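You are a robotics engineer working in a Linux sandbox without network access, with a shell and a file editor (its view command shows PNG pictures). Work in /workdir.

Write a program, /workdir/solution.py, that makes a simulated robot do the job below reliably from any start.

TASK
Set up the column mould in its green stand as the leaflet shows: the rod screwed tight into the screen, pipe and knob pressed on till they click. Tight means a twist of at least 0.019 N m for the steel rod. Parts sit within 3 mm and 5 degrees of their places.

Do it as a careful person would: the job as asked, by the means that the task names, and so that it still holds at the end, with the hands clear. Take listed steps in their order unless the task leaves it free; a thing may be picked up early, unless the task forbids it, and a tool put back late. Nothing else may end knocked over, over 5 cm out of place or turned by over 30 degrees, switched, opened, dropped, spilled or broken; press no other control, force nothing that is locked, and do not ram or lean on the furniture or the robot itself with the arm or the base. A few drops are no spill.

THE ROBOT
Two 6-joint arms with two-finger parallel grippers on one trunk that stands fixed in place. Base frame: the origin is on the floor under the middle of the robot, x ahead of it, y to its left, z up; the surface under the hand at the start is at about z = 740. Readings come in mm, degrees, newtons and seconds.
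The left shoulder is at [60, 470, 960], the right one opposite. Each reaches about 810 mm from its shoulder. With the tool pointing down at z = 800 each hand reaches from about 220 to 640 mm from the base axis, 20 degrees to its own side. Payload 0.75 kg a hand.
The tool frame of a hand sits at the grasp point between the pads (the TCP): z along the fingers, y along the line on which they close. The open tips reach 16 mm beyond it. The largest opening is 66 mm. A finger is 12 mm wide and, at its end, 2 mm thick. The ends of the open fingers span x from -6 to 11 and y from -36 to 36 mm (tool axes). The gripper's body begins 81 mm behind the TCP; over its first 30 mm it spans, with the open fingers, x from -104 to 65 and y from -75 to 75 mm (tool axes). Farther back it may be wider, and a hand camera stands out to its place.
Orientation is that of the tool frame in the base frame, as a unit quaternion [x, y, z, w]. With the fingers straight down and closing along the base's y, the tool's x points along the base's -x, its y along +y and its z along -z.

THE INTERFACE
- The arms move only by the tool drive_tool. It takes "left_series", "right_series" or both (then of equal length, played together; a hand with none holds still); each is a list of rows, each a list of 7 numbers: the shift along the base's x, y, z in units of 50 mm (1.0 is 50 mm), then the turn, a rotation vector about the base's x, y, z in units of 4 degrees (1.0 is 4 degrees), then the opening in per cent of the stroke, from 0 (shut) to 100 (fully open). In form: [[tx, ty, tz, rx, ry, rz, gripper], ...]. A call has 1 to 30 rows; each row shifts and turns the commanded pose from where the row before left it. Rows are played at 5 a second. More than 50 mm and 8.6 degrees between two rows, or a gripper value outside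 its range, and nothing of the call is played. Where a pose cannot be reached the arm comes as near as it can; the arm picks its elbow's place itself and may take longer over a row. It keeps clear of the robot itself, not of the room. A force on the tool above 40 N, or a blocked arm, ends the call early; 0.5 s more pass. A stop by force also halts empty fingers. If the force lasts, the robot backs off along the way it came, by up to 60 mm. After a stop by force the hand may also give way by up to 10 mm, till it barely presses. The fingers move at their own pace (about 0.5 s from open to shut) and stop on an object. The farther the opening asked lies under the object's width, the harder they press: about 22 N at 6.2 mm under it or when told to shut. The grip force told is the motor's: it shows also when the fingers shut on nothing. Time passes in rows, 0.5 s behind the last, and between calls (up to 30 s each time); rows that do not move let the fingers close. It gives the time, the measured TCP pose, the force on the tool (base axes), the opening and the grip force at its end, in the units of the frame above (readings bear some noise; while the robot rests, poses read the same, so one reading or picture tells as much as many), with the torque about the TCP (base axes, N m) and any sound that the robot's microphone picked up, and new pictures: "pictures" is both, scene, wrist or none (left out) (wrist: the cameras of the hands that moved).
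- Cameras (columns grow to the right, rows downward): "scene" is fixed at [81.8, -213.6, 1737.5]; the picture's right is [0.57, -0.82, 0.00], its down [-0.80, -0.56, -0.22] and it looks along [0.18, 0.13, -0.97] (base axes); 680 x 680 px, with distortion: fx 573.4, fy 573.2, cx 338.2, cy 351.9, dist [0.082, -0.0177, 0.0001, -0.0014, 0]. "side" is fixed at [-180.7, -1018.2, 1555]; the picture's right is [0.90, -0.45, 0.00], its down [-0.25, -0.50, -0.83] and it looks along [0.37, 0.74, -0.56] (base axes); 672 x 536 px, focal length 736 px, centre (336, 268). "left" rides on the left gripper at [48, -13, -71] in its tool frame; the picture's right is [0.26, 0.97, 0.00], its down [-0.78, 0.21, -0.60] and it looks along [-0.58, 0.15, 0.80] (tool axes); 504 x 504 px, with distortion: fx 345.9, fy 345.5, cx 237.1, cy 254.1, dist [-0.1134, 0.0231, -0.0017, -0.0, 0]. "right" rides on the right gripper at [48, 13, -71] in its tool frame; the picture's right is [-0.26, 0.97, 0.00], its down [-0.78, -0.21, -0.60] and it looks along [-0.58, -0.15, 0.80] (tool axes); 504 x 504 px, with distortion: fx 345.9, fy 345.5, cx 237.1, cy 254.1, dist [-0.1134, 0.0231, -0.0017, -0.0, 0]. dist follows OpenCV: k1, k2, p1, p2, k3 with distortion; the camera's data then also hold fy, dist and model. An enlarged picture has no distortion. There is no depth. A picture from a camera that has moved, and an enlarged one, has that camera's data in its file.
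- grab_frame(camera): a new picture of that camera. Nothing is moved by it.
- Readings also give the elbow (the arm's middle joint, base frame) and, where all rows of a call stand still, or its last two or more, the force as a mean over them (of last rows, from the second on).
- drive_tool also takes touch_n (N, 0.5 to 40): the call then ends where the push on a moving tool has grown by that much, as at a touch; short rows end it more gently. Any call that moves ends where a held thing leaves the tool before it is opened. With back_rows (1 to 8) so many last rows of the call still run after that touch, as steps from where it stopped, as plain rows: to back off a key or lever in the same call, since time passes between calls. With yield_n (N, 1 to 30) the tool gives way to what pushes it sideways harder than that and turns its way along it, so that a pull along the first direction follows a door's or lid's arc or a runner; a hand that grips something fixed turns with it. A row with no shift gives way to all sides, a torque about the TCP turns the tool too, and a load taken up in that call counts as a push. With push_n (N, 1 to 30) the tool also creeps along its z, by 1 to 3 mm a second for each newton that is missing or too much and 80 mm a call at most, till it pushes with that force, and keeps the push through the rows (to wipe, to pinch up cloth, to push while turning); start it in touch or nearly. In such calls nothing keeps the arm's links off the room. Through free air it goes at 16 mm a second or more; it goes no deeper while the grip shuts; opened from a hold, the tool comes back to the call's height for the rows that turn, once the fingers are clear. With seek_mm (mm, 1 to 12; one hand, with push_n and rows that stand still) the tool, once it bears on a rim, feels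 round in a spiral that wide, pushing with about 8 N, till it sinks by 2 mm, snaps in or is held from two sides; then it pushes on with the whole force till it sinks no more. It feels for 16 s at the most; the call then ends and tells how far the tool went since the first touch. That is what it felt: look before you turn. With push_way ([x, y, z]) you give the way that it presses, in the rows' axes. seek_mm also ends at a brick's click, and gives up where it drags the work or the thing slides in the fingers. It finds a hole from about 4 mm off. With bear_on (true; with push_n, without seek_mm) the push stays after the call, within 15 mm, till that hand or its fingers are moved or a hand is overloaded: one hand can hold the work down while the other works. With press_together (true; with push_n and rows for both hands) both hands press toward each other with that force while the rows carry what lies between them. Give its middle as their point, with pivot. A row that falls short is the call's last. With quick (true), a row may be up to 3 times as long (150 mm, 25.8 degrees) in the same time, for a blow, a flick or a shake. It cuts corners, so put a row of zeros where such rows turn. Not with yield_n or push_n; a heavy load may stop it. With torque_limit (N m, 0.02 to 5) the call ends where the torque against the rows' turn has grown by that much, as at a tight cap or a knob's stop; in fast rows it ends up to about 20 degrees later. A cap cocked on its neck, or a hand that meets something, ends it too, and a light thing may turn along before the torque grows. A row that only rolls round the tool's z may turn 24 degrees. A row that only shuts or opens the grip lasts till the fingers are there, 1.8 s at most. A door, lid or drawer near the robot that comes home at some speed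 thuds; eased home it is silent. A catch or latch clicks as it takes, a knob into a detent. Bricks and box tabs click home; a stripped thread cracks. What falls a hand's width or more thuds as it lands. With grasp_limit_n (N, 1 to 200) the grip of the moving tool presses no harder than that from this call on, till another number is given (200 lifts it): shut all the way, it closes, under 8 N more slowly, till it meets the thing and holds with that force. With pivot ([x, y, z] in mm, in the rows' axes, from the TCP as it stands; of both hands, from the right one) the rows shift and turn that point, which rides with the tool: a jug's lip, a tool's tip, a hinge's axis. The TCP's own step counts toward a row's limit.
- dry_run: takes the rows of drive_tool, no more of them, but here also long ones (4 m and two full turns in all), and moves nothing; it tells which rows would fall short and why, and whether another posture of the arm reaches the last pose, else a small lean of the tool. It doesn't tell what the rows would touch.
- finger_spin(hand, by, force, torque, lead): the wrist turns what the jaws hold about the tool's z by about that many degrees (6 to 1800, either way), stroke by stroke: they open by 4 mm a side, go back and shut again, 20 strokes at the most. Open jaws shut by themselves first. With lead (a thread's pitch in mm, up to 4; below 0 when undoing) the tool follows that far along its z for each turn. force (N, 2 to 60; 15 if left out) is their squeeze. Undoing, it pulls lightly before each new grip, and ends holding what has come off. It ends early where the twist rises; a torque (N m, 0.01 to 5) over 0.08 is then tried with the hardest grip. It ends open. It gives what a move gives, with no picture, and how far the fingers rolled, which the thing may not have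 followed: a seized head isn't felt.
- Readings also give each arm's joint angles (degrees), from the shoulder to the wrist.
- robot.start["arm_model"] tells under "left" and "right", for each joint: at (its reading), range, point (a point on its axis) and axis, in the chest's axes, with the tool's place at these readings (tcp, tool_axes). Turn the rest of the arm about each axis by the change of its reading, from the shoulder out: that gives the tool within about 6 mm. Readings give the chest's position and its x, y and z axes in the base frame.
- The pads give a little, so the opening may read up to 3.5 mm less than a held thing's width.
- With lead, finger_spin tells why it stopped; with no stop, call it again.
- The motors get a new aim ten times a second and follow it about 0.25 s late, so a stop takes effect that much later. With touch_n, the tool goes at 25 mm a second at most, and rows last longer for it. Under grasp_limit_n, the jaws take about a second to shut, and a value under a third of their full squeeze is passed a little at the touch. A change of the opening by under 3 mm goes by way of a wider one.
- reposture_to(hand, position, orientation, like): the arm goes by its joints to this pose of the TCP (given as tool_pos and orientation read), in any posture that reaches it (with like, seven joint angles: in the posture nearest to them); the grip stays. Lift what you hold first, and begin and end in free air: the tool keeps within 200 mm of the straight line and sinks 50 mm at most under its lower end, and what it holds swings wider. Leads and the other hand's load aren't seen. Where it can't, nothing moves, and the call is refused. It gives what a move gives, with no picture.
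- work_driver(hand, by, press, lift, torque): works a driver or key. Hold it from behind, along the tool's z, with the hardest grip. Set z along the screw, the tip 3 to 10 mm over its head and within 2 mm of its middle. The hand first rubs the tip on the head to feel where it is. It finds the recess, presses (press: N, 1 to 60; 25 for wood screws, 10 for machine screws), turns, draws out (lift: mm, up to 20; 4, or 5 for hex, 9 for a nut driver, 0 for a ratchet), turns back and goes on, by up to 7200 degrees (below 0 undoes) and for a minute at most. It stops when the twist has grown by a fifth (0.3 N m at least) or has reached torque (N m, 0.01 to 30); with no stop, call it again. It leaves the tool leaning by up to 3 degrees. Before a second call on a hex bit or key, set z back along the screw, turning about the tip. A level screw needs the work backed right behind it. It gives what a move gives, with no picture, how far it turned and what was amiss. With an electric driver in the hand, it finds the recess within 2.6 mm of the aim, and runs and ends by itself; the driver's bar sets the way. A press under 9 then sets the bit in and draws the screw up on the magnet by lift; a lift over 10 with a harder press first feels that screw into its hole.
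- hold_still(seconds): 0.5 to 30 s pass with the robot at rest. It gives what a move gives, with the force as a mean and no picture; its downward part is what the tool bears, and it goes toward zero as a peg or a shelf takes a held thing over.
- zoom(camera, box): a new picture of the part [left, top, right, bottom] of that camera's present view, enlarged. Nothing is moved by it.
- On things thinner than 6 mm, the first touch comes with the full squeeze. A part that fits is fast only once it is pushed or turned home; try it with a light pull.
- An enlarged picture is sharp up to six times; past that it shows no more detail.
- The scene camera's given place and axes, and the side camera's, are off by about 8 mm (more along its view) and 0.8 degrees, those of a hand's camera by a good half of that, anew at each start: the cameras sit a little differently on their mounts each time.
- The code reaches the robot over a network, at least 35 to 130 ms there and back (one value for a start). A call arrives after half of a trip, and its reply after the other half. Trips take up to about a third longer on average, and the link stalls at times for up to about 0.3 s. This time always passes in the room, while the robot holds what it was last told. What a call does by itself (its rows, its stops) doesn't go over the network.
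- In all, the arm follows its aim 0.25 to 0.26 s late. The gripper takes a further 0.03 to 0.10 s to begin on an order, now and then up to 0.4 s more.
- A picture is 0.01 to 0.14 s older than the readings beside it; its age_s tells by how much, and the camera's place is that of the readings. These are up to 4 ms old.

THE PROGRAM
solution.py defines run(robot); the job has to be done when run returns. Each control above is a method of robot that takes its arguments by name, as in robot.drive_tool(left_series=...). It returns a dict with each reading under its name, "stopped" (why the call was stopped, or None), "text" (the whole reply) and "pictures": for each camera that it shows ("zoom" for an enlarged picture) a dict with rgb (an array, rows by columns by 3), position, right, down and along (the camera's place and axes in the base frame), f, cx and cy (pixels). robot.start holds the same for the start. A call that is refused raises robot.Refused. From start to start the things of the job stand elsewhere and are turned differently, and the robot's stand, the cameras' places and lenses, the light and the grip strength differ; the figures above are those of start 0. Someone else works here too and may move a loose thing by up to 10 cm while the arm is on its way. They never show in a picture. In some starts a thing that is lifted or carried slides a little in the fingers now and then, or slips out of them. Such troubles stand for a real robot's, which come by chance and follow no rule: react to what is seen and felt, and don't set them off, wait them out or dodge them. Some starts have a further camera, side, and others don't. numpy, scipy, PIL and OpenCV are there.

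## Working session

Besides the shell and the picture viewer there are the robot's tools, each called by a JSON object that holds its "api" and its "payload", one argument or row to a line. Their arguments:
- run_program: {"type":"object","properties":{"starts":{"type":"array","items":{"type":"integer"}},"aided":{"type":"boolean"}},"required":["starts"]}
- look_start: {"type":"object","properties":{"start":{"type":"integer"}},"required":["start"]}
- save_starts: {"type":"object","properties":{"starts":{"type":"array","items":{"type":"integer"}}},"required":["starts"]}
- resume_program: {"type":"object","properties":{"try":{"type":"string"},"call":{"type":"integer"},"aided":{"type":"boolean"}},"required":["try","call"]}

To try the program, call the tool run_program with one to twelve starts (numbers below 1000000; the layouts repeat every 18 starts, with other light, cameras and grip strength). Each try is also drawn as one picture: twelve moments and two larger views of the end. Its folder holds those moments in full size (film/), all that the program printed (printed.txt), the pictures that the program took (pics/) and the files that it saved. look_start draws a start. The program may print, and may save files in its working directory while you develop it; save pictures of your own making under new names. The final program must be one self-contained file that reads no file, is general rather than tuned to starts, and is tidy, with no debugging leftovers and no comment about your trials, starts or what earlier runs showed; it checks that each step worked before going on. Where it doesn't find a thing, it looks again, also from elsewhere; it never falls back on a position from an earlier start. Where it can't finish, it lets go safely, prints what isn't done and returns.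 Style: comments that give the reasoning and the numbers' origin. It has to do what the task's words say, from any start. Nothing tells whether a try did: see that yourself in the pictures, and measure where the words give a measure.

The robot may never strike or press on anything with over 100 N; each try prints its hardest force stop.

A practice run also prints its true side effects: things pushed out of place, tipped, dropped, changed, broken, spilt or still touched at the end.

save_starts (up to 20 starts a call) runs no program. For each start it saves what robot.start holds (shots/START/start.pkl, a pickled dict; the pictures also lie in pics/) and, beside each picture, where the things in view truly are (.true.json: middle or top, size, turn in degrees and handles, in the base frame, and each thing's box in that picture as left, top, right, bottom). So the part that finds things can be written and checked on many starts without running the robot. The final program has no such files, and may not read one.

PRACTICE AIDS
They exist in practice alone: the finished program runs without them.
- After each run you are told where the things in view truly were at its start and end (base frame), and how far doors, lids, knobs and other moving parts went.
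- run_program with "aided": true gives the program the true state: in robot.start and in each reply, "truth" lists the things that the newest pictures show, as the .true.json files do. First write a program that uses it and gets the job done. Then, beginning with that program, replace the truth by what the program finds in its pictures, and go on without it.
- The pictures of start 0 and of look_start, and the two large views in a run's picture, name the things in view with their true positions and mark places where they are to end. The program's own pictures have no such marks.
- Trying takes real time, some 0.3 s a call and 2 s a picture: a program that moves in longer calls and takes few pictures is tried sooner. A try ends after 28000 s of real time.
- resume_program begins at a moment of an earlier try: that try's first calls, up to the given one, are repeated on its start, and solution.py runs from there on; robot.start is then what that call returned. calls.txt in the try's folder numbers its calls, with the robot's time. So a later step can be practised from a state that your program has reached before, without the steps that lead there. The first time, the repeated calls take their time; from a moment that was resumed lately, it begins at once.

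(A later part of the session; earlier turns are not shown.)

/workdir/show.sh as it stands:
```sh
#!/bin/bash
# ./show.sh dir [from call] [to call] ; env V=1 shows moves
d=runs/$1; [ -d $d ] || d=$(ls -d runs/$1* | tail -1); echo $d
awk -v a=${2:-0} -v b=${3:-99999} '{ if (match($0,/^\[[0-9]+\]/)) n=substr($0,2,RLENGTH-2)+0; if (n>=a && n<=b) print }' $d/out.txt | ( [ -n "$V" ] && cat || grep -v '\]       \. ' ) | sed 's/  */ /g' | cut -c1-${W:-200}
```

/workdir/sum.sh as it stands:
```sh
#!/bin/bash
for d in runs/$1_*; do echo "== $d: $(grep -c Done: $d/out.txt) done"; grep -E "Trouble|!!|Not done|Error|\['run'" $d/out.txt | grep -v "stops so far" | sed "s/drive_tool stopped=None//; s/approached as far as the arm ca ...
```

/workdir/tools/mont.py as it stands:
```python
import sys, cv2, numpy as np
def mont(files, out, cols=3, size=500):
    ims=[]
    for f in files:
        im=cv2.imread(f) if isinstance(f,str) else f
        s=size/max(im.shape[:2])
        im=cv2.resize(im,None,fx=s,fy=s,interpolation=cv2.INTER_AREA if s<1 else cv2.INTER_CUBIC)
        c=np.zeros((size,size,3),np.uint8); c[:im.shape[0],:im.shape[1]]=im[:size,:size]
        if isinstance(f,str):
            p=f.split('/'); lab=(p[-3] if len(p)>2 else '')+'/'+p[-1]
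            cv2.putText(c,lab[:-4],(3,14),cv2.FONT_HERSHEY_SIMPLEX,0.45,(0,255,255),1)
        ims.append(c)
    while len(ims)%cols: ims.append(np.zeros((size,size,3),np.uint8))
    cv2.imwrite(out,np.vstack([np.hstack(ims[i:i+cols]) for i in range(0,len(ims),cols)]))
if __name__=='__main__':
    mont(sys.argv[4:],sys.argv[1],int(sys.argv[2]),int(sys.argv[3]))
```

{"api": "run_program", "payload": {
  "starts": [108,109,110,111,112,113,114,115,116,117,118,119],
  "aided": true
}}

```text
start 108: the program ran to its end; ended at 1008 s after 736 calls; force stops 0; side effects: none; picture: runs/058_start108/film.png
truly, at the start (base frame, mm): iron stand middle [402.0, -37.0, 752.0], turned 5.0 degrees; end cup middle [474.0, 163.0, 753.0], turned 149.0 degrees; flower screen middle [324.0, -408.0, 751.0], turned -115.0 degrees; rod guide middle [285.0, -298.0, 750.0], turned -140.0 degrees; pouring collar middle [241.0, 115.0, 760.0], turned -49.0 degrees; steel rod middle [398.0, -278.0, 843.0], turned -90.0 degrees; mould pipe middle [253.0, -13.0, 795.0], turned -131.0 degrees; pull knob middle [402.0, -410.0, 751.0], turned -21.0 degrees; rod holder middle [398.0, -278.0, 764.0], turned -90.0 degrees; column mould leaflet middle [644.0, -205.0, 873.0], turned -100.0 degrees
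truly, at the end (base frame, mm): iron stand middle [278.0, -58.0, 752.0], turned 6.0 degrees; end cup middle [277.0, -57.0, 767.0], turned 123.0 degrees; flower screen middle [279.0, -57.0, 769.0], turned -105.0 degrees; rod guide middle [278.0, -57.0, 869.0], turned -100.0 degrees; pouring collar middle [277.0, -57.0, 891.0], turned 20.0 degrees; steel rod middle [279.0, -57.0, 863.0], turned 48.0 degrees; mould pipe middle [277.0, -57.0, 813.0], turned -82.0 degrees; pull knob middle [278.0, -57.0, 949.0], turned 18.0 degrees; rod holder middle [397.0, -278.0, 764.0], turned -90.0 degrees
done 14 troubles 0 calls 736 t 1008.0 cpu 193

start 109: the program ran to its end; ended at 949 s after 701 calls; force stops 0; side effects: none; picture: runs/058_start109/film.png
truly, at the start (base frame, mm): iron stand middle [478.0, -4.0, 752.0], turned 169.0 degrees; end cup middle [258.0, 116.0, 753.0], turned -80.0 degrees; flower screen middle [454.0, 143.0, 751.0], turned 154.0 degrees; rod guide middle [282.0, -155.0, 750.0], turned 99.0 degrees; pouring collar middle [324.0, -20.0, 760.0], turned 128.0 degrees; steel rod middle [402.0, -166.0, 843.0], turned -64.0 degrees; mould pipe middle [519.0, 241.0, 795.0], turned -150.0 degrees; pull knob middle [303.0, -290.0, 751.0], turned -174.0 degrees; rod holder middle [402.0, -166.0, 764.0], turned -64.0 degrees; column mould leaflet middle [692.0, -76.0, 873.0], turned -87.0 degrees
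truly, at the end (base frame, mm): iron stand middle [294.0, -14.0, 752.0], turned 169.0 degrees; end cup middle [294.0, -14.0, 767.0], turned -22.0 degrees; flower screen middle [295.0, -15.0, 769.0], turned -100.0 degrees; rod guide middle [294.0, -15.0, 869.0], turned 138.0 degrees; pouring collar middle [294.0, -14.0, 891.0], turned 132.0 degrees; steel rod middle [295.0, -15.0, 863.0], turned -128.0 degrees; mould pipe middle [294.0, -14.0, 813.0], turned 165.0 degrees; pull knob middle [295.0, -15.0, 949.0], turned 155.0 degrees; rod holder middle [400.0, -167.0, 764.0], turned -64.0 degrees
done 14 troubles 1 calls 701 t 948.8 cpu 169

start 110: the program ran to its end; ended at 951 s after 737 calls; force stops 0; side effects: none; picture: runs/058_start110/film.png
truly, at the start (base frame, mm): iron stand middle [520.0, -86.0, 752.0], turned 2.0 degrees; end cup middle [648.0, 33.0, 753.0], turned 3.0 degrees; flower screen middle [565.0, -432.0, 751.0], turned 160.0 degrees; rod guide middle [388.0, -149.0, 750.0], turned -177.0 degrees; pouring collar middle [462.0, 194.0, 760.0], turned -71.0 degrees; steel rod middle [499.0, -249.0, 843.0], turned -92.0 degrees; mould pipe middle [558.0, 43.0, 795.0], turned -173.0 degrees; pull knob middle [365.0, -328.0, 751.0], turned 117.0 degrees; rod holder middle [499.0, -249.0, 764.0], turned -92.0 degrees
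truly, at the end (base frame, mm): iron stand middle [398.0, -86.0, 752.0], turned 1.0 degrees; end cup middle [398.0, -85.0, 767.0], turned 15.0 degrees; flower screen middle [399.0, -86.0, 769.0], turned -159.0 degrees; rod guide middle [398.0, -85.0, 869.0], turned -175.0 degrees; pouring collar middle [398.0, -85.0, 891.0], turned -36.0 degrees; steel rod middle [399.0, -86.0, 863.0], turned 56.0 degrees; mould pipe middle [398.0, -85.0, 813.0], turned 132.0 degrees; pull knob middle [399.0, -85.0, 949.0], turned -161.0 degrees; rod holder middle [499.0, -249.0, 764.0], turned -92.0 degrees
done 14 troubles 0 calls 737 t 950.9 cpu 131

start 111: the program ran to its end; ended at 915 s after 697 calls; force stops 0; side effects: none; picture: runs/058_start111/film.png
truly, at the start (base frame, mm): iron stand middle [419.0, 3.0, 752.0], turned -86.0 degrees; end cup middle [277.0, 57.0, 753.0], turned -159.0 degrees; flower screen middle [443.0, -142.0, 751.0], turned -19.0 degrees; rod guide middle [392.0, -310.0, 750.0], turned 89.0 degrees; pouring collar middle [303.0, 180.0, 760.0], turned -100.0 degrees; steel rod middle [539.0, -170.0, 843.0], turned -100.0 degrees; mould pipe middle [436.0, 149.0, 795.0], turned -25.0 degrees; pull knob middle [258.0, -81.0, 751.0], turned 78.0 degrees; rod holder middle [539.0, -170.0, 764.0], turned -100.0 degrees; column mould leaflet middle [744.0, 50.0, 873.0], turned -92.0 degrees
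truly, at the end (base frame, mm): iron stand middle [343.0, -63.0, 752.0], turned -81.0 degrees; end cup middle [344.0, -63.0, 767.0], turned 124.0 degrees; flower screen middle [344.0, -63.0, 769.0], turned 125.0 degrees; rod guide middle [344.0, -63.0, 869.0], turned 121.0 degrees; pouring collar middle [344.0, -63.0, 891.0], turned -51.0 degrees; steel rod middle [344.0, -63.0, 863.0], turned 167.0 degrees; mould pipe middle [344.0, -63.0, 813.0], turned -3.0 degrees; pull knob middle [344.0, -63.0, 949.0], turned 86.0 degrees
done 14 troubles 1 calls 697 t 914.7 cpu 128

start 112: the program ran to its end; ended at 907 s after 706 calls; force stops 0; side effects: none; picture: runs/058_start112/film.png
truly, at the start (base frame, mm): iron stand middle [535.0, 41.0, 752.0], turned 89.0 degrees; end cup middle [368.0, 162.0, 753.0], turned 18.0 degrees; flower screen middle [299.0, -231.0, 751.0], turned -180.0 degrees; rod guide middle [450.0, -97.0, 750.0], turned 51.0 degrees; pouring collar middle [576.0, 176.0, 760.0], turned -44.0 degrees; steel rod middle [561.0, -142.0, 843.0], turned -98.0 degrees; mould pipe middle [478.0, 202.0, 795.0], turned 149.0 degrees; pull knob middle [336.0, 41.0, 751.0], turned -154.0 degrees; rod holder middle [561.0, -142.0, 764.0], turned -98.0 degrees
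truly, at the end (base frame, mm): iron stand middle [369.0, -73.0, 752.0], turned 79.0 degrees; end cup middle [370.0, -73.0, 767.0], turned -67.0 degrees; flower screen middle [370.0, -74.0, 769.0], turned 116.0 degrees; rod guide middle [370.0, -73.0, 869.0], turned 26.0 degrees; pouring collar middle [369.0, -72.0, 891.0], turned -45.0 degrees; steel rod middle [370.0, -74.0, 863.0], turned 23.0 degrees; mould pipe middle [370.0, -73.0, 813.0], turned 161.0 degrees; pull knob middle [370.0, -73.0, 949.0], turned -113.0 degrees
done 14 troubles 0 calls 706 t 907.2 cpu 131

start 113: the program ran to its end; ended at 955 s after 724 calls; force stops 0; side effects: none; picture: runs/058_start113/film.png
truly, at the start (base frame, mm): iron stand middle [457.0, 19.0, 752.0], turned 169.0 degrees; end cup middle [316.0, -73.0, 753.0], turned -75.0 degrees; flower screen middle [417.0, -312.0, 751.0], turned -47.0 degrees; rod guide middle [318.0, -181.0, 750.0], turned 105.0 degrees; pouring collar middle [405.0, 264.0, 760.0], turned 122.0 degrees; steel rod middle [438.0, -178.0, 843.0], turned -124.0 degrees; mould pipe middle [321.0, 83.0, 795.0], turned -156.0 degrees; pull knob middle [614.0, -70.0, 751.0], turned -53.0 degrees; rod holder middle [438.0, -178.0, 764.0], turned -124.0 degrees
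truly, at the end (base frame, mm): iron stand middle [345.0, -56.0, 752.0], turned 172.0 degrees; end cup middle [346.0, -55.0, 767.0], turned -15.0 degrees; flower screen middle [345.0, -55.0, 769.0], turned -130.0 degrees; rod guide middle [345.0, -55.0, 869.0], turned 127.0 degrees; pouring collar middle [345.0, -55.0, 891.0], turned 154.0 degrees; steel rod middle [345.0, -55.0, 863.0], turned -75.0 degrees; mould pipe middle [346.0, -55.0, 813.0], turned -147.0 degrees; pull knob middle [345.0, -55.0, 949.0], turned -34.0 degrees; rod holder middle [437.0, -179.0, 764.0], turned -124.0 degrees
done 14 troubles 1 calls 724 t 954.5 cpu 130

start 114: the program ran to its end; ended at 807 s after 579 calls; force stops 5, the hardest at 53 N; side effects: none; picture: runs/058_start114/film.png
truly, at the start (base frame, mm): iron stand middle [594.0, -55.0, 752.0], turned -89.0 degrees; end cup middle [405.0, -169.0, 753.0], turned -85.0 degrees; flower screen middle [361.0, -268.0, 751.0], turned 102.0 degrees; rod guide middle [411.0, -350.0, 750.0], turned 75.0 degrees; pouring collar middle [458.0, 69.0, 760.0], turned 126.0 degrees; steel rod middle [562.0, -225.0, 843.0], turned -116.0 degrees; mould pipe middle [527.0, 183.0, 795.0], turned -100.0 degrees; pull knob middle [596.0, -375.0, 751.0], turned -19.0 degrees; rod holder middle [562.0, -225.0, 764.0], turned -116.0 degrees
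truly, at the end (base frame, mm): iron stand middle [399.0, -86.0, 752.0], turned -86.0 degrees; end cup middle [399.0, -86.0, 767.0], turned -87.0 degrees; flower screen middle [394.0, -85.0, 769.0], turned 114.0 degrees; rod guide middle [411.0, -350.0, 750.0], turned 75.0 degrees; pouring collar middle [458.0, 69.0, 760.0], turned 126.0 degrees; steel rod middle [394.0, -85.0, 863.0], turned 47.0 degrees; mould pipe middle [514.0, 264.0, 766.0], turned -170.0 degrees; pull knob middle [596.0, -375.0, 751.0], turned -19.0 degrees
done 6 troubles 6 calls 579 t 806.5 cpu 139

start 115: the program ran to its end; ended at 909 s after 727 calls; force stops 0; side effects: none; picture: runs/058_start115/film.png
truly, at the start (base frame, mm): iron stand middle [427.0, 49.0, 752.0], turned -88.0 degrees; end cup middle [262.0, -113.0, 753.0], turned -35.0 degrees; flower screen middle [265.0, -227.0, 751.0], turned -101.0 degrees; rod guide middle [405.0, -303.0, 750.0], turned 107.0 degrees; pouring collar middle [585.0, 140.0, 760.0], turned -109.0 degrees; steel rod middle [421.0, -99.0, 843.0], turned -72.0 degrees; mould pipe middle [570.0, 242.0, 795.0], turned 97.0 degrees; pull knob middle [529.0, -185.0, 751.0], turned 37.0 degrees; rod holder middle [421.0, -100.0, 764.0], turned -72.0 degrees; column mould leaflet middle [762.0, 24.0, 873.0], turned -91.0 degrees
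truly, at the end (base frame, mm): iron stand middle [290.0, -8.0, 752.0], turned -97.0 degrees; end cup middle [291.0, -8.0, 767.0], turned -15.0 degrees; flower screen middle [291.0, -9.0, 769.0], turned 8.0 degrees; rod guide middle [290.0, -9.0, 869.0], turned 172.0 degrees; pouring collar middle [290.0, -8.0, 891.0], turned -141.0 degrees; steel rod middle [291.0, -9.0, 863.0], turned -124.0 degrees; mould pipe middle [291.0, -8.0, 813.0], turned 53.0 degrees; pull knob middle [291.0, -9.0, 949.0], turned 67.0 degrees
done 14 troubles 0 calls 727 t 909.4 cpu 116

start 116: the program ran to its end; ended at 839 s after 636 calls; force stops 0; side effects: none; picture: runs/058_start116/film.png
truly, at the start (base frame, mm): iron stand middle [288.0, -54.0, 752.0], turned 114.0 degrees; end cup middle [440.0, 46.0, 753.0], turned -88.0 degrees; flower screen middle [365.0, 135.0, 751.0], turned -171.0 degrees; rod guide middle [388.0, -366.0, 750.0], turned 148.0 degrees; pouring collar middle [343.0, 249.0, 760.0], turned -16.0 degrees; steel rod middle [404.0, -213.0, 843.0], turned -100.0 degrees; mould pipe middle [435.0, -104.0, 795.0], turned 56.0 degrees; pull knob middle [309.0, -215.0, 751.0], turned 167.0 degrees; rod holder middle [404.0, -213.0, 764.0], turned -100.0 degrees; column mould leaflet middle [614.0, -38.0, 873.0], turned -88.0 degrees
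truly, at the end (base frame, mm): iron stand middle [287.0, -53.0, 752.0], turned 114.0 degrees; end cup middle [288.0, -53.0, 767.0], turned -114.0 degrees; flower screen middle [289.0, -53.0, 769.0], turned -93.0 degrees; rod guide middle [288.0, -53.0, 869.0], turned -169.0 degrees; pouring collar middle [287.0, -52.0, 891.0], turned -108.0 degrees; steel rod middle [289.0, -53.0, 863.0], turned -164.0 degrees; mould pipe middle [288.0, -53.0, 813.0], turned 75.0 degrees; pull knob middle [289.0, -53.0, 949.0], turned -133.0 degrees; rod holder middle [402.0, -214.0, 764.0], turned -100.0 degrees
done 14 troubles 0 calls 636 t 839.2 cpu 102

start 117: the program ran to its end; ended at 855 s after 674 calls; force stops 0; side effects: none; picture: runs/058_start117/film.png
truly, at the start (base frame, mm): iron stand middle [532.0, -97.0, 752.0], turned -127.0 degrees; end cup middle [379.0, -32.0, 753.0], turned 88.0 degrees; flower screen middle [363.0, -268.0, 751.0], turned -140.0 degrees; rod guide middle [541.0, -398.0, 750.0], turned -133.0 degrees; pouring collar middle [418.0, 162.0, 760.0], turned 52.0 degrees; steel rod middle [596.0, -273.0, 843.0], turned -115.0 degrees; mould pipe middle [318.0, -164.0, 795.0], turned -48.0 degrees; pull knob middle [461.0, -311.0, 751.0], turned -77.0 degrees; rod holder middle [596.0, -273.0, 764.0], turned -115.0 degrees
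truly, at the end (base frame, mm): iron stand middle [347.0, -51.0, 752.0], turned -125.0 degrees; end cup middle [348.0, -51.0, 767.0], turned 18.0 degrees; flower screen middle [349.0, -51.0, 769.0], turned -96.0 degrees; rod guide middle [348.0, -51.0, 869.0], turned -86.0 degrees; pouring collar middle [348.0, -51.0, 891.0], turned -17.0 degrees; steel rod middle [349.0, -51.0, 863.0], turned 133.0 degrees; mould pipe middle [348.0, -51.0, 813.0], turned -93.0 degrees; pull knob middle [349.0, -51.0, 949.0], turned -44.0 degrees; rod holder middle [594.0, -274.0, 764.0], turned -115.0 degrees
done 14 troubles 0 calls 674 t 855.3 cpu 119

start 118: the program ran to its end; ended at 901 s after 693 calls; force stops 0; side effects: none; picture: runs/058_start118/film.png
truly, at the start (base frame, mm): iron stand middle [314.0, 166.0, 752.0], turned 99.0 degrees; end cup middle [264.0, -96.0, 753.0], turned -9.0 degrees; flower screen middle [454.0, -111.0, 751.0], turned 144.0 degrees; rod guide middle [585.0, -296.0, 750.0], turned -90.0 degrees; pouring collar middle [555.0, 75.0, 760.0], turned 4.0 degrees; steel rod middle [447.0, -304.0, 843.0], turned -81.0 degrees; mould pipe middle [302.0, -187.0, 795.0], turned -146.0 degrees; pull knob middle [337.0, -293.0, 751.0], turned -36.0 degrees; rod holder middle [447.0, -304.0, 764.0], turned -81.0 degrees
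truly, at the end (base frame, mm): iron stand middle [307.0, -46.0, 752.0], turned 102.0 degrees; end cup middle [307.0, -45.0, 767.0], turned 130.0 degrees; flower screen middle [308.0, -46.0, 769.0], turned -105.0 degrees; rod guide middle [307.0, -46.0, 869.0], turned -46.0 degrees; pouring collar middle [307.0, -45.0, 891.0], turned -16.0 degrees; steel rod middle [308.0, -46.0, 863.0], turned -152.0 degrees; mould pipe middle [307.0, -45.0, 813.0], turned -84.0 degrees; pull knob middle [308.0, -46.0, 949.0], turned 16.0 degrees; rod holder middle [445.0, -304.0, 764.0], turned -81.0 degrees
done 14 troubles 0 calls 693 t 900.6 cpu 122

start 119: the program ran to its end; ended at 885 s after 677 calls; force stops 0; side effects: none; picture: runs/058_start119/film.png
truly, at the start (base frame, mm): iron stand middle [327.0, 44.0, 752.0], turned 102.0 degrees; end cup middle [314.0, -121.0, 753.0], turned -103.0 degrees; flower screen middle [256.0, -340.0, 751.0], turned -76.0 degrees; rod guide middle [423.0, -90.0, 750.0], turned -93.0 degrees; pouring collar middle [342.0, 225.0, 760.0], turned 122.0 degrees; steel rod middle [452.0, -242.0, 843.0], turned -119.0 degrees; mould pipe middle [482.0, 135.0, 795.0], turned -173.0 degrees; pull knob middle [258.0, -211.0, 751.0], turned -130.0 degrees; rod holder middle [452.0, -242.0, 764.0], turned -119.0 degrees; column mould leaflet middle [704.0, -91.0, 873.0], turned -72.0 degrees
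truly, at the end (base frame, mm): iron stand middle [294.0, -64.0, 752.0], turned 104.0 degrees; end cup middle [294.0, -64.0, 767.0], turned -110.0 degrees; flower screen middle [294.0, -65.0, 769.0], turned -33.0 degrees; rod guide middle [294.0, -64.0, 869.0], turned -49.0 degrees; pouring collar middle [294.0, -65.0, 891.0], turned 152.0 degrees; steel rod middle [294.0, -65.0, 863.0], turned -15.0 degrees; mould pipe middle [294.0, -64.0, 813.0], turned 169.0 degrees; pull knob middle [294.0, -65.0, 949.0], turned 161.0 degrees; rod holder middle [451.0, -241.0, 764.0], turned -119.0 degrees
done 14 troubles 0 calls 677 t 885.1 cpu 122
```

```bash
cd /workdir; ./sum.sh 058 | grep -v snap
```

```text
== runs/058_start108: 14 done
== runs/058_start109: 14 done
[650] Trouble with the knob on the rod: the knob is not seen where it should be (t=877.1)
[650] ['put_in', 'lay_in', 'bring', 'fetch', 'pick', 'grasp', 'hover', 'measure']
== runs/058_start110: 14 done
== runs/058_start111: 14 done
[195] Trouble with the rod in the screen: the holder is not seen near its place (t=264.2)
[195] ['start_rod', 'bring', 'fetch', 'pick', 'sight']
== runs/058_start112: 14 done
== runs/058_start113: 14 done
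[98] Trouble with the cup in the stand: the cup is not seen where it should be (t=152.6)
[98] ['put_in', 'lay_in', 'bring', 'fetch', 'pick', 'grasp', 'hover', 'measure']
== runs/058_start114: 6 done
[422] !! drive_tool stopped=stopped in row 7 (left hand): the held thing left the tool; the commanded pose is now the measured one ['stopped in row 7 (left hand): the held thing left the too
[422] Trouble with the pipe in the cup: stopped in row 7 (left hand): the held thing left the tool; the commanded pose is now the measured one (t=570.3)
[422] ['put_in', 'lay_in', 'bring', 'travel', 'follow', 'drive']
[453] Trouble with the pipe in the cup: stopped in row 7 (left hand): the force on the tool passed its limit at 48 N (the readings are from after the stop); the commanded pose is now the mea
[453] ['put_in', 'lay_in', 'bring', 'fetch', 'survey', 'park', 'travel', 'follow', 'drive']
[483] Trouble with the pipe in the cup: stopped in row 7 (left hand): the force on the tool passed its limit at 53 N (the readings are from after the stop); the commanded pose is now the mea
[483] ['put_in', 'lay_in', 'bring', 'fetch', 'survey', 'park', 'travel', 'follow', 'drive']
[513] Trouble with the pipe in the cup: stopped in row 7 (left hand): the force on the tool passed its limit at 40 N (the readings are from after the stop); the commanded pose is now the mea
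[513] ['put_in', 'lay_in', 'bring', 'fetch', 'survey', 'park', 'travel', 'follow', 'drive']
[543] Trouble with the pipe in the cup: stopped in row 7 (left hand): the force on the tool passed its limit at 52 N (the readings are from after the stop); the commanded pose is now the mea
[543] ['put_in', 'lay_in', 'bring', 'fetch', 'survey', 'park', 'travel', 'follow', 'drive']
[574] Trouble with the pipe in the cup: stopped in row 7 (left hand): the force on the tool passed its limit at 46 N (the readings are from after the stop); the commanded pose is now the mea
[574] ['put_in', 'lay_in', 'bring', 'fetch', 'survey', 'park', 'travel', 'follow', 'drive']
[579] Not done: the pipe in the cup; the pipe clicked home; the guide on the pipe; the pipe still fast under the guide; the collar in the guide; the pipe still fast under the collar; the kno
== runs/058_start115: 14 done
== runs/058_start116: 14 done
== runs/058_start117: 14 done
== runs/058_start118: 14 done
== runs/058_start119: 14 done
```

```bash
cd /workdir && V=1 W=170 ./show.sh 058_start114 417 455 | grep -v "move right" | head -40; cp runs/058_start114/film.png tmp/a.png
```

```text
runs/058_start114
[417] . n pipe miss [-0.2 -0.4] h 95.5 push -0.4 F [-10. 8.1 3.8] w 66.3 | pipe [527.0, 183.0] z740.0 t0 y-100.0
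[418] . n pipe miss [-0. -0.6] h 95.3 push 0.2 F [-9.8 8.1 4.5] w 66.3 | pipe [527.0, 183.0] z740.0 t0 y-100.0
[418] feed pipe to 95: 95.3 n 8 miss [-0. -0.6] push 0.2 | pipe [527.0, 183.0] z740.0 t0 y-100.0
[419] grip left 0 -> 50.9
[420] . move left [525.1 189.5 862.7] err [-0.1 0.1 -5.7] 0.3 F [-0.3 1.2 -8.7]
[421] fit pipe [530. 190.1 758. ] tilt [0. 0.2] q 1.00 n 209 moved [ 0.9 -1.3 0.6] | pipe [528.0, 182.0] z759.0 t0 y-100.0
[421] load pipe pinch [-0.4 0.1 0.4] h 94.8 axis [-44.8 -0.1] w 50.9
[422] !! drive_tool stopped=stopped in row 7 (left hand): the held thing left the tool; the commanded pose is now the measured one ['stopped in row 7 (left hand): the hel
[422] Trouble with the pipe in the cup: stopped in row 7 (left hand): the held thing left the tool; the commanded pose is now the measured one (t=570.3)
[422] ['run', '<lambda>', 'put_in', 'lay_in', 'bring', 'travel', 'follow', 'drive']
[423] . move left [ 525.3 187.5 1017.7] err [-0.3 0.1 -3.8] 0.3 F [ 2.4 -2.4 5.2]
[424] grip left 9 -> 8.2
[425] . move left [ 508.6 207.5 1017.2] err [-0.8 -1.8 -0.9] 0.4 F [ 11.3 -12.3 1.6]
[426] . move left [ 415.5 336.5 1034.3] err [ 0.7 -3.2 5.3] 1.3 F [11. -6. 1.6]
[427] . move left [ 317.2 471.1 1039.9] err [-3. 1.1 0. ] 0.7 F [ 8.9 -0.5 0.6]
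[428] . move left [ 319.4 470.5 1039.8] err [-0.8 0.5 -0.1] 0.4 F [-4.1 0.5 0.1]
[429] survey stand bias [ 7.3 -13.6] {'holder': [576, -234], 'stand': [16, -13], 'guide': [16, -9], 'collar': [10, -13], 'knob': [14, -6]}
[433] fit mould to rod [398.3 -79.7 743.9] tilt [-0.1 -1.5] q 0.96 n 92 moved [-16.5 18.9 3.9] | stand [399.0, -86.0] z740.0 t0 y-86.0
[434] fit mould to rod [398.3 -79.4 743.3] tilt [-0.1 -1.8] q 0.97 n 109 moved [-0. 0.3 -0.7] | stand [399.0, -86.0] z740.0 t0 y-86.0
[434] skew right [-0.4 -2.8 0.1]
[435] fit pipe [394.7 -93.9 760. ] tilt [2.5 1.8] q 0.20 n 265 moved [-3.1 -5.9 5.1] | pipe [514.0, 264.0] z736.0 t90 y-170.0
[440] fit pipe [468.1 313.5 739.7] tilt [ 0. -0.] q 0.24 n 88 moved [-1.9 -1.5 -0.3] | pipe [514.0, 264.0] z736.0 t90 y-170.0
[440] fit pipe [791.6 590.9 739.6] tilt [-0. -0.] q 0.14 n 41 moved [-1.4 -0.1 -0.4] | pipe [514.0, 264.0] z736.0 t90 y-170.0
[440] fit pipe [793.6 531.6 739.7] tilt [-0. 0.] q 0.14 n 38 moved [-1.4 1.6 -0.3] | pipe [514.0, 264.0] z736.0 t90 y-170.0
[440] fit pipe [499.9 366. 740.9] tilt [0.1 0.1] q 0.21 n 47 moved [12.4 8.5 0.9] | pipe [514.0, 264.0] z736.0 t90 y-170.0
[442] . move left [ 300.8 423.9 1042. ] err [ 0.2 -0.5 2.2] 0.6 F [11. -0.3 4.9]
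[443] . move left [ 244.7 285. 1036.1] err [ 0.7 -1.2 -3.8] 1.0 F [-5.6 6. -5.2]
[444] . move left [ 244.5 285.9 1040.2] err [ 0.5 -0.3 0.3] 0.4 F [ 3.1 -1.2 -4. ]
[449] fit pipe [421.1 324.6 739.4] tilt [0. 0.] q 0.36 n 76 moved [-3.9 2.1 -0.6] | pipe [514.0, 264.0] z736.0 t90 y-170.0
[449] fit pipe [607. 71.6 740.9] tilt [-0. -0.] q 0.30 n 43 moved [ 0.8 -4.6 0.9] | pipe [514.0, 264.0] z736.0 t90 y-170.0
[449] fit pipe [558.6 101.3 739.4] tilt [-0. 0.] q 0.14 n 44 moved [-3.9 -1.2 -0.6] | pipe [514.0, 264.0] z736.0 t90 y-170.0
[449] fit pipe [685. 36.7 740.6] tilt [-0. -0.] q 0.47 n 35 moved [5. 1.7 0.6] | pipe [514.0, 264.0] z736.0 t90 y-170.0
[450] fit pipe [432.9 134.7 739.5] tilt [ 0. -0.] q 0.22 n 47 moved [-2.1 -0.3 -0.5] | pipe [514.0, 264.0] z736.0 t90 y-170.0
[450] fit pipe [656.5 62. 739.9] tilt [-0. 0.] q 0.29 n 56 moved [-0.1 -0.5 -0.1] | pipe [514.0, 264.0] z736.0 t90 y-170.0
[450] fit pipe [598.8 24.1 739.5] tilt [ 0. -0.] q 0.15 n 62 moved [-2.5 1.1 -0.5] | pipe [514.0, 264.0] z736.0 t90 y-170.0
[450] fit pipe [ 636.7 -119.6 740.4] tilt [ 0. -0.] q 0.35 n 65 moved [1.2 0.4 0.4] | pipe [514.0, 264.0] z736.0 t90 y-170.0
[451] . move left [ 244.7 285.4 1042.2] err [ 0.2 -0.5 2. ] 0.6 F [ 3.3 -2.3 -1. ]
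[452] . move left [ 264.4 443.8 1043.5] err [-0.5 0.9 3.4] 0.7 F [ 7.4 -2.1 1.4]
[453] !! drive_tool stopped=stopped in row 7 (left hand): the force on the tool passed its limit at 48 N (the readings are from after the stop); the commanded pose is now
```

View /workdir/tmp/a.png

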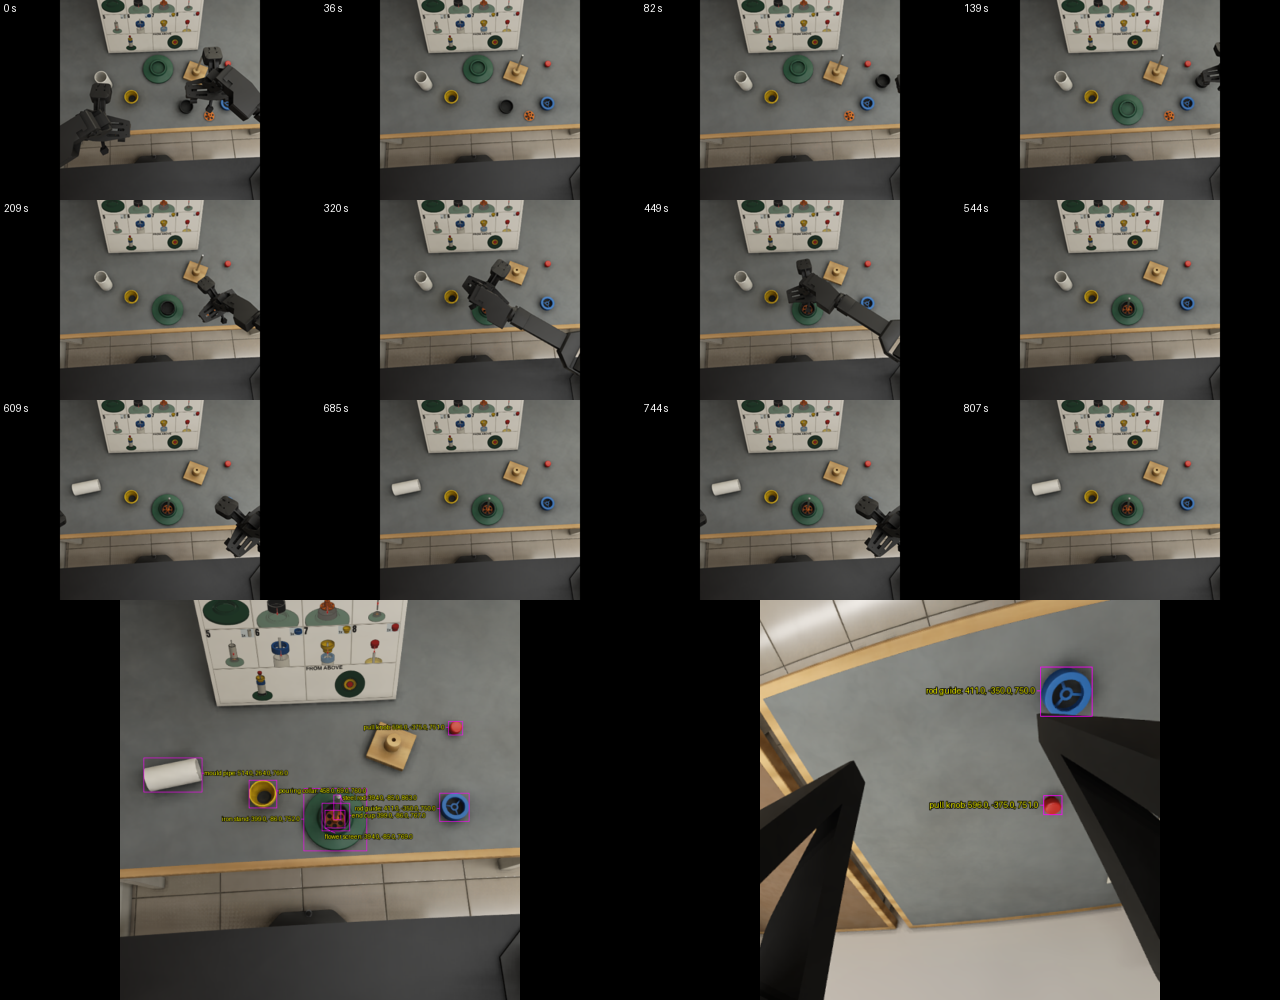

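```bash
cd /workdir && grep -h "^\[45[34]\]" runs/058_start114/out.txt | tail -1 | cut -c1-150; sed -n 453,454p runs/058_start114/calls.txt | cut -c1-200; ls runs/058_start114/pics | grep -E "^(43[89]|44|45)" | tr '\n' ' '; ls shots/6/pics shots/24/pics shots/42/pics | grep png | tr '\n' ' '; python3 tools/mont.py tmp/a.png 3 500 $(ls runs/058_start114/pics/4[345]*_left.png | head -1) $(ls runs/058_start114/pics/4[45]*_scene.png | head -1) $(ls shots/{6,24,42}/pics/*side.png 2>/dev/null | head -1)
```

```text
[454]       . move left [ 318.1  472.4 1037.1] err [-2.1  2.4 -2.8] 1.5 F [-9.7  0.1 -3. ]
453 618.9 s drive_tool
454 621.1 s drive_tool
445_scene.json 445_scene.png 450_left.json 450_left.png 451_zoom.json 451_zoom.png 453_zoom.json 453_zoom.png 000_left.png 000_right.png 000_scene.png 000_side.png 000_left.png 000_right.png 000_scene.png 000_side.png 000_left.png 000_right.png 000_scene.png 000_side.png 
```

View /workdir/tmp/a.png

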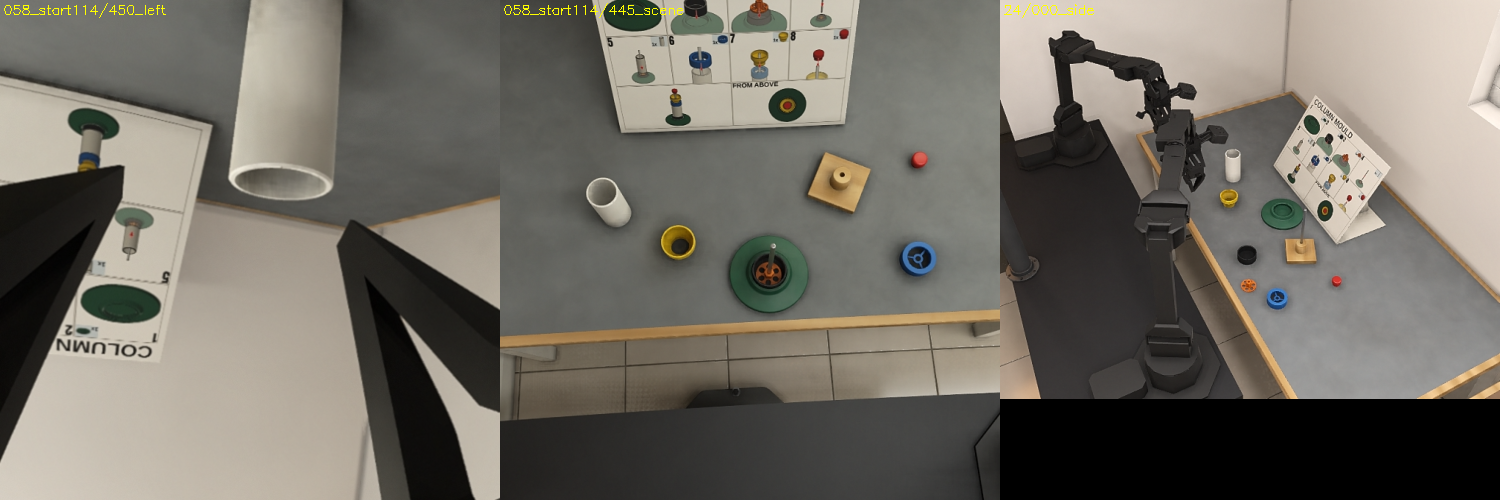

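```bash
cd /workdir && ls && wc -l src/*.py && cat build.sh && ls runs | tail -20
```

```text
__pycache__
build.sh
exp
old
pics
pics.sh
runs
shots
show.sh
solution.py
src
start0
sum.sh
tmp
tools
  145 src/a_head.py
  242 src/b_vision.py
  357 src/c_arm.py
   95 src/d_find.py
  362 src/e_work.py
  442 src/f_job.py
 1643 total
#!/bin/bash
# usage: ./build.sh ["python lines"] ; env RESUME=runs/x/stateN.txt
cat src/[a-z]_*.py | sed 's/^    while steps and job.failures/    del steps[:DEV["done"]]\n&/' > solution.py
cat tools/dev.py >> solution.py
[ -n "$RESUME" ] && echo "DEV['resume'] = $(cat $RESUME)" >> solution.py && grep -o "'calls': [0-9]*" $RESUME
echo "$1" >> solution.py
python3 -m py_compile solution.py
057_start104
057_start105
057_start106
057_start107
057_start96
057_start97
057_start98
057_start99
058_start108
058_start109
058_start110
058_start111
058_start112
058_start113
058_start114
058_start115
058_start116
058_start117
058_start118
058_start119
```

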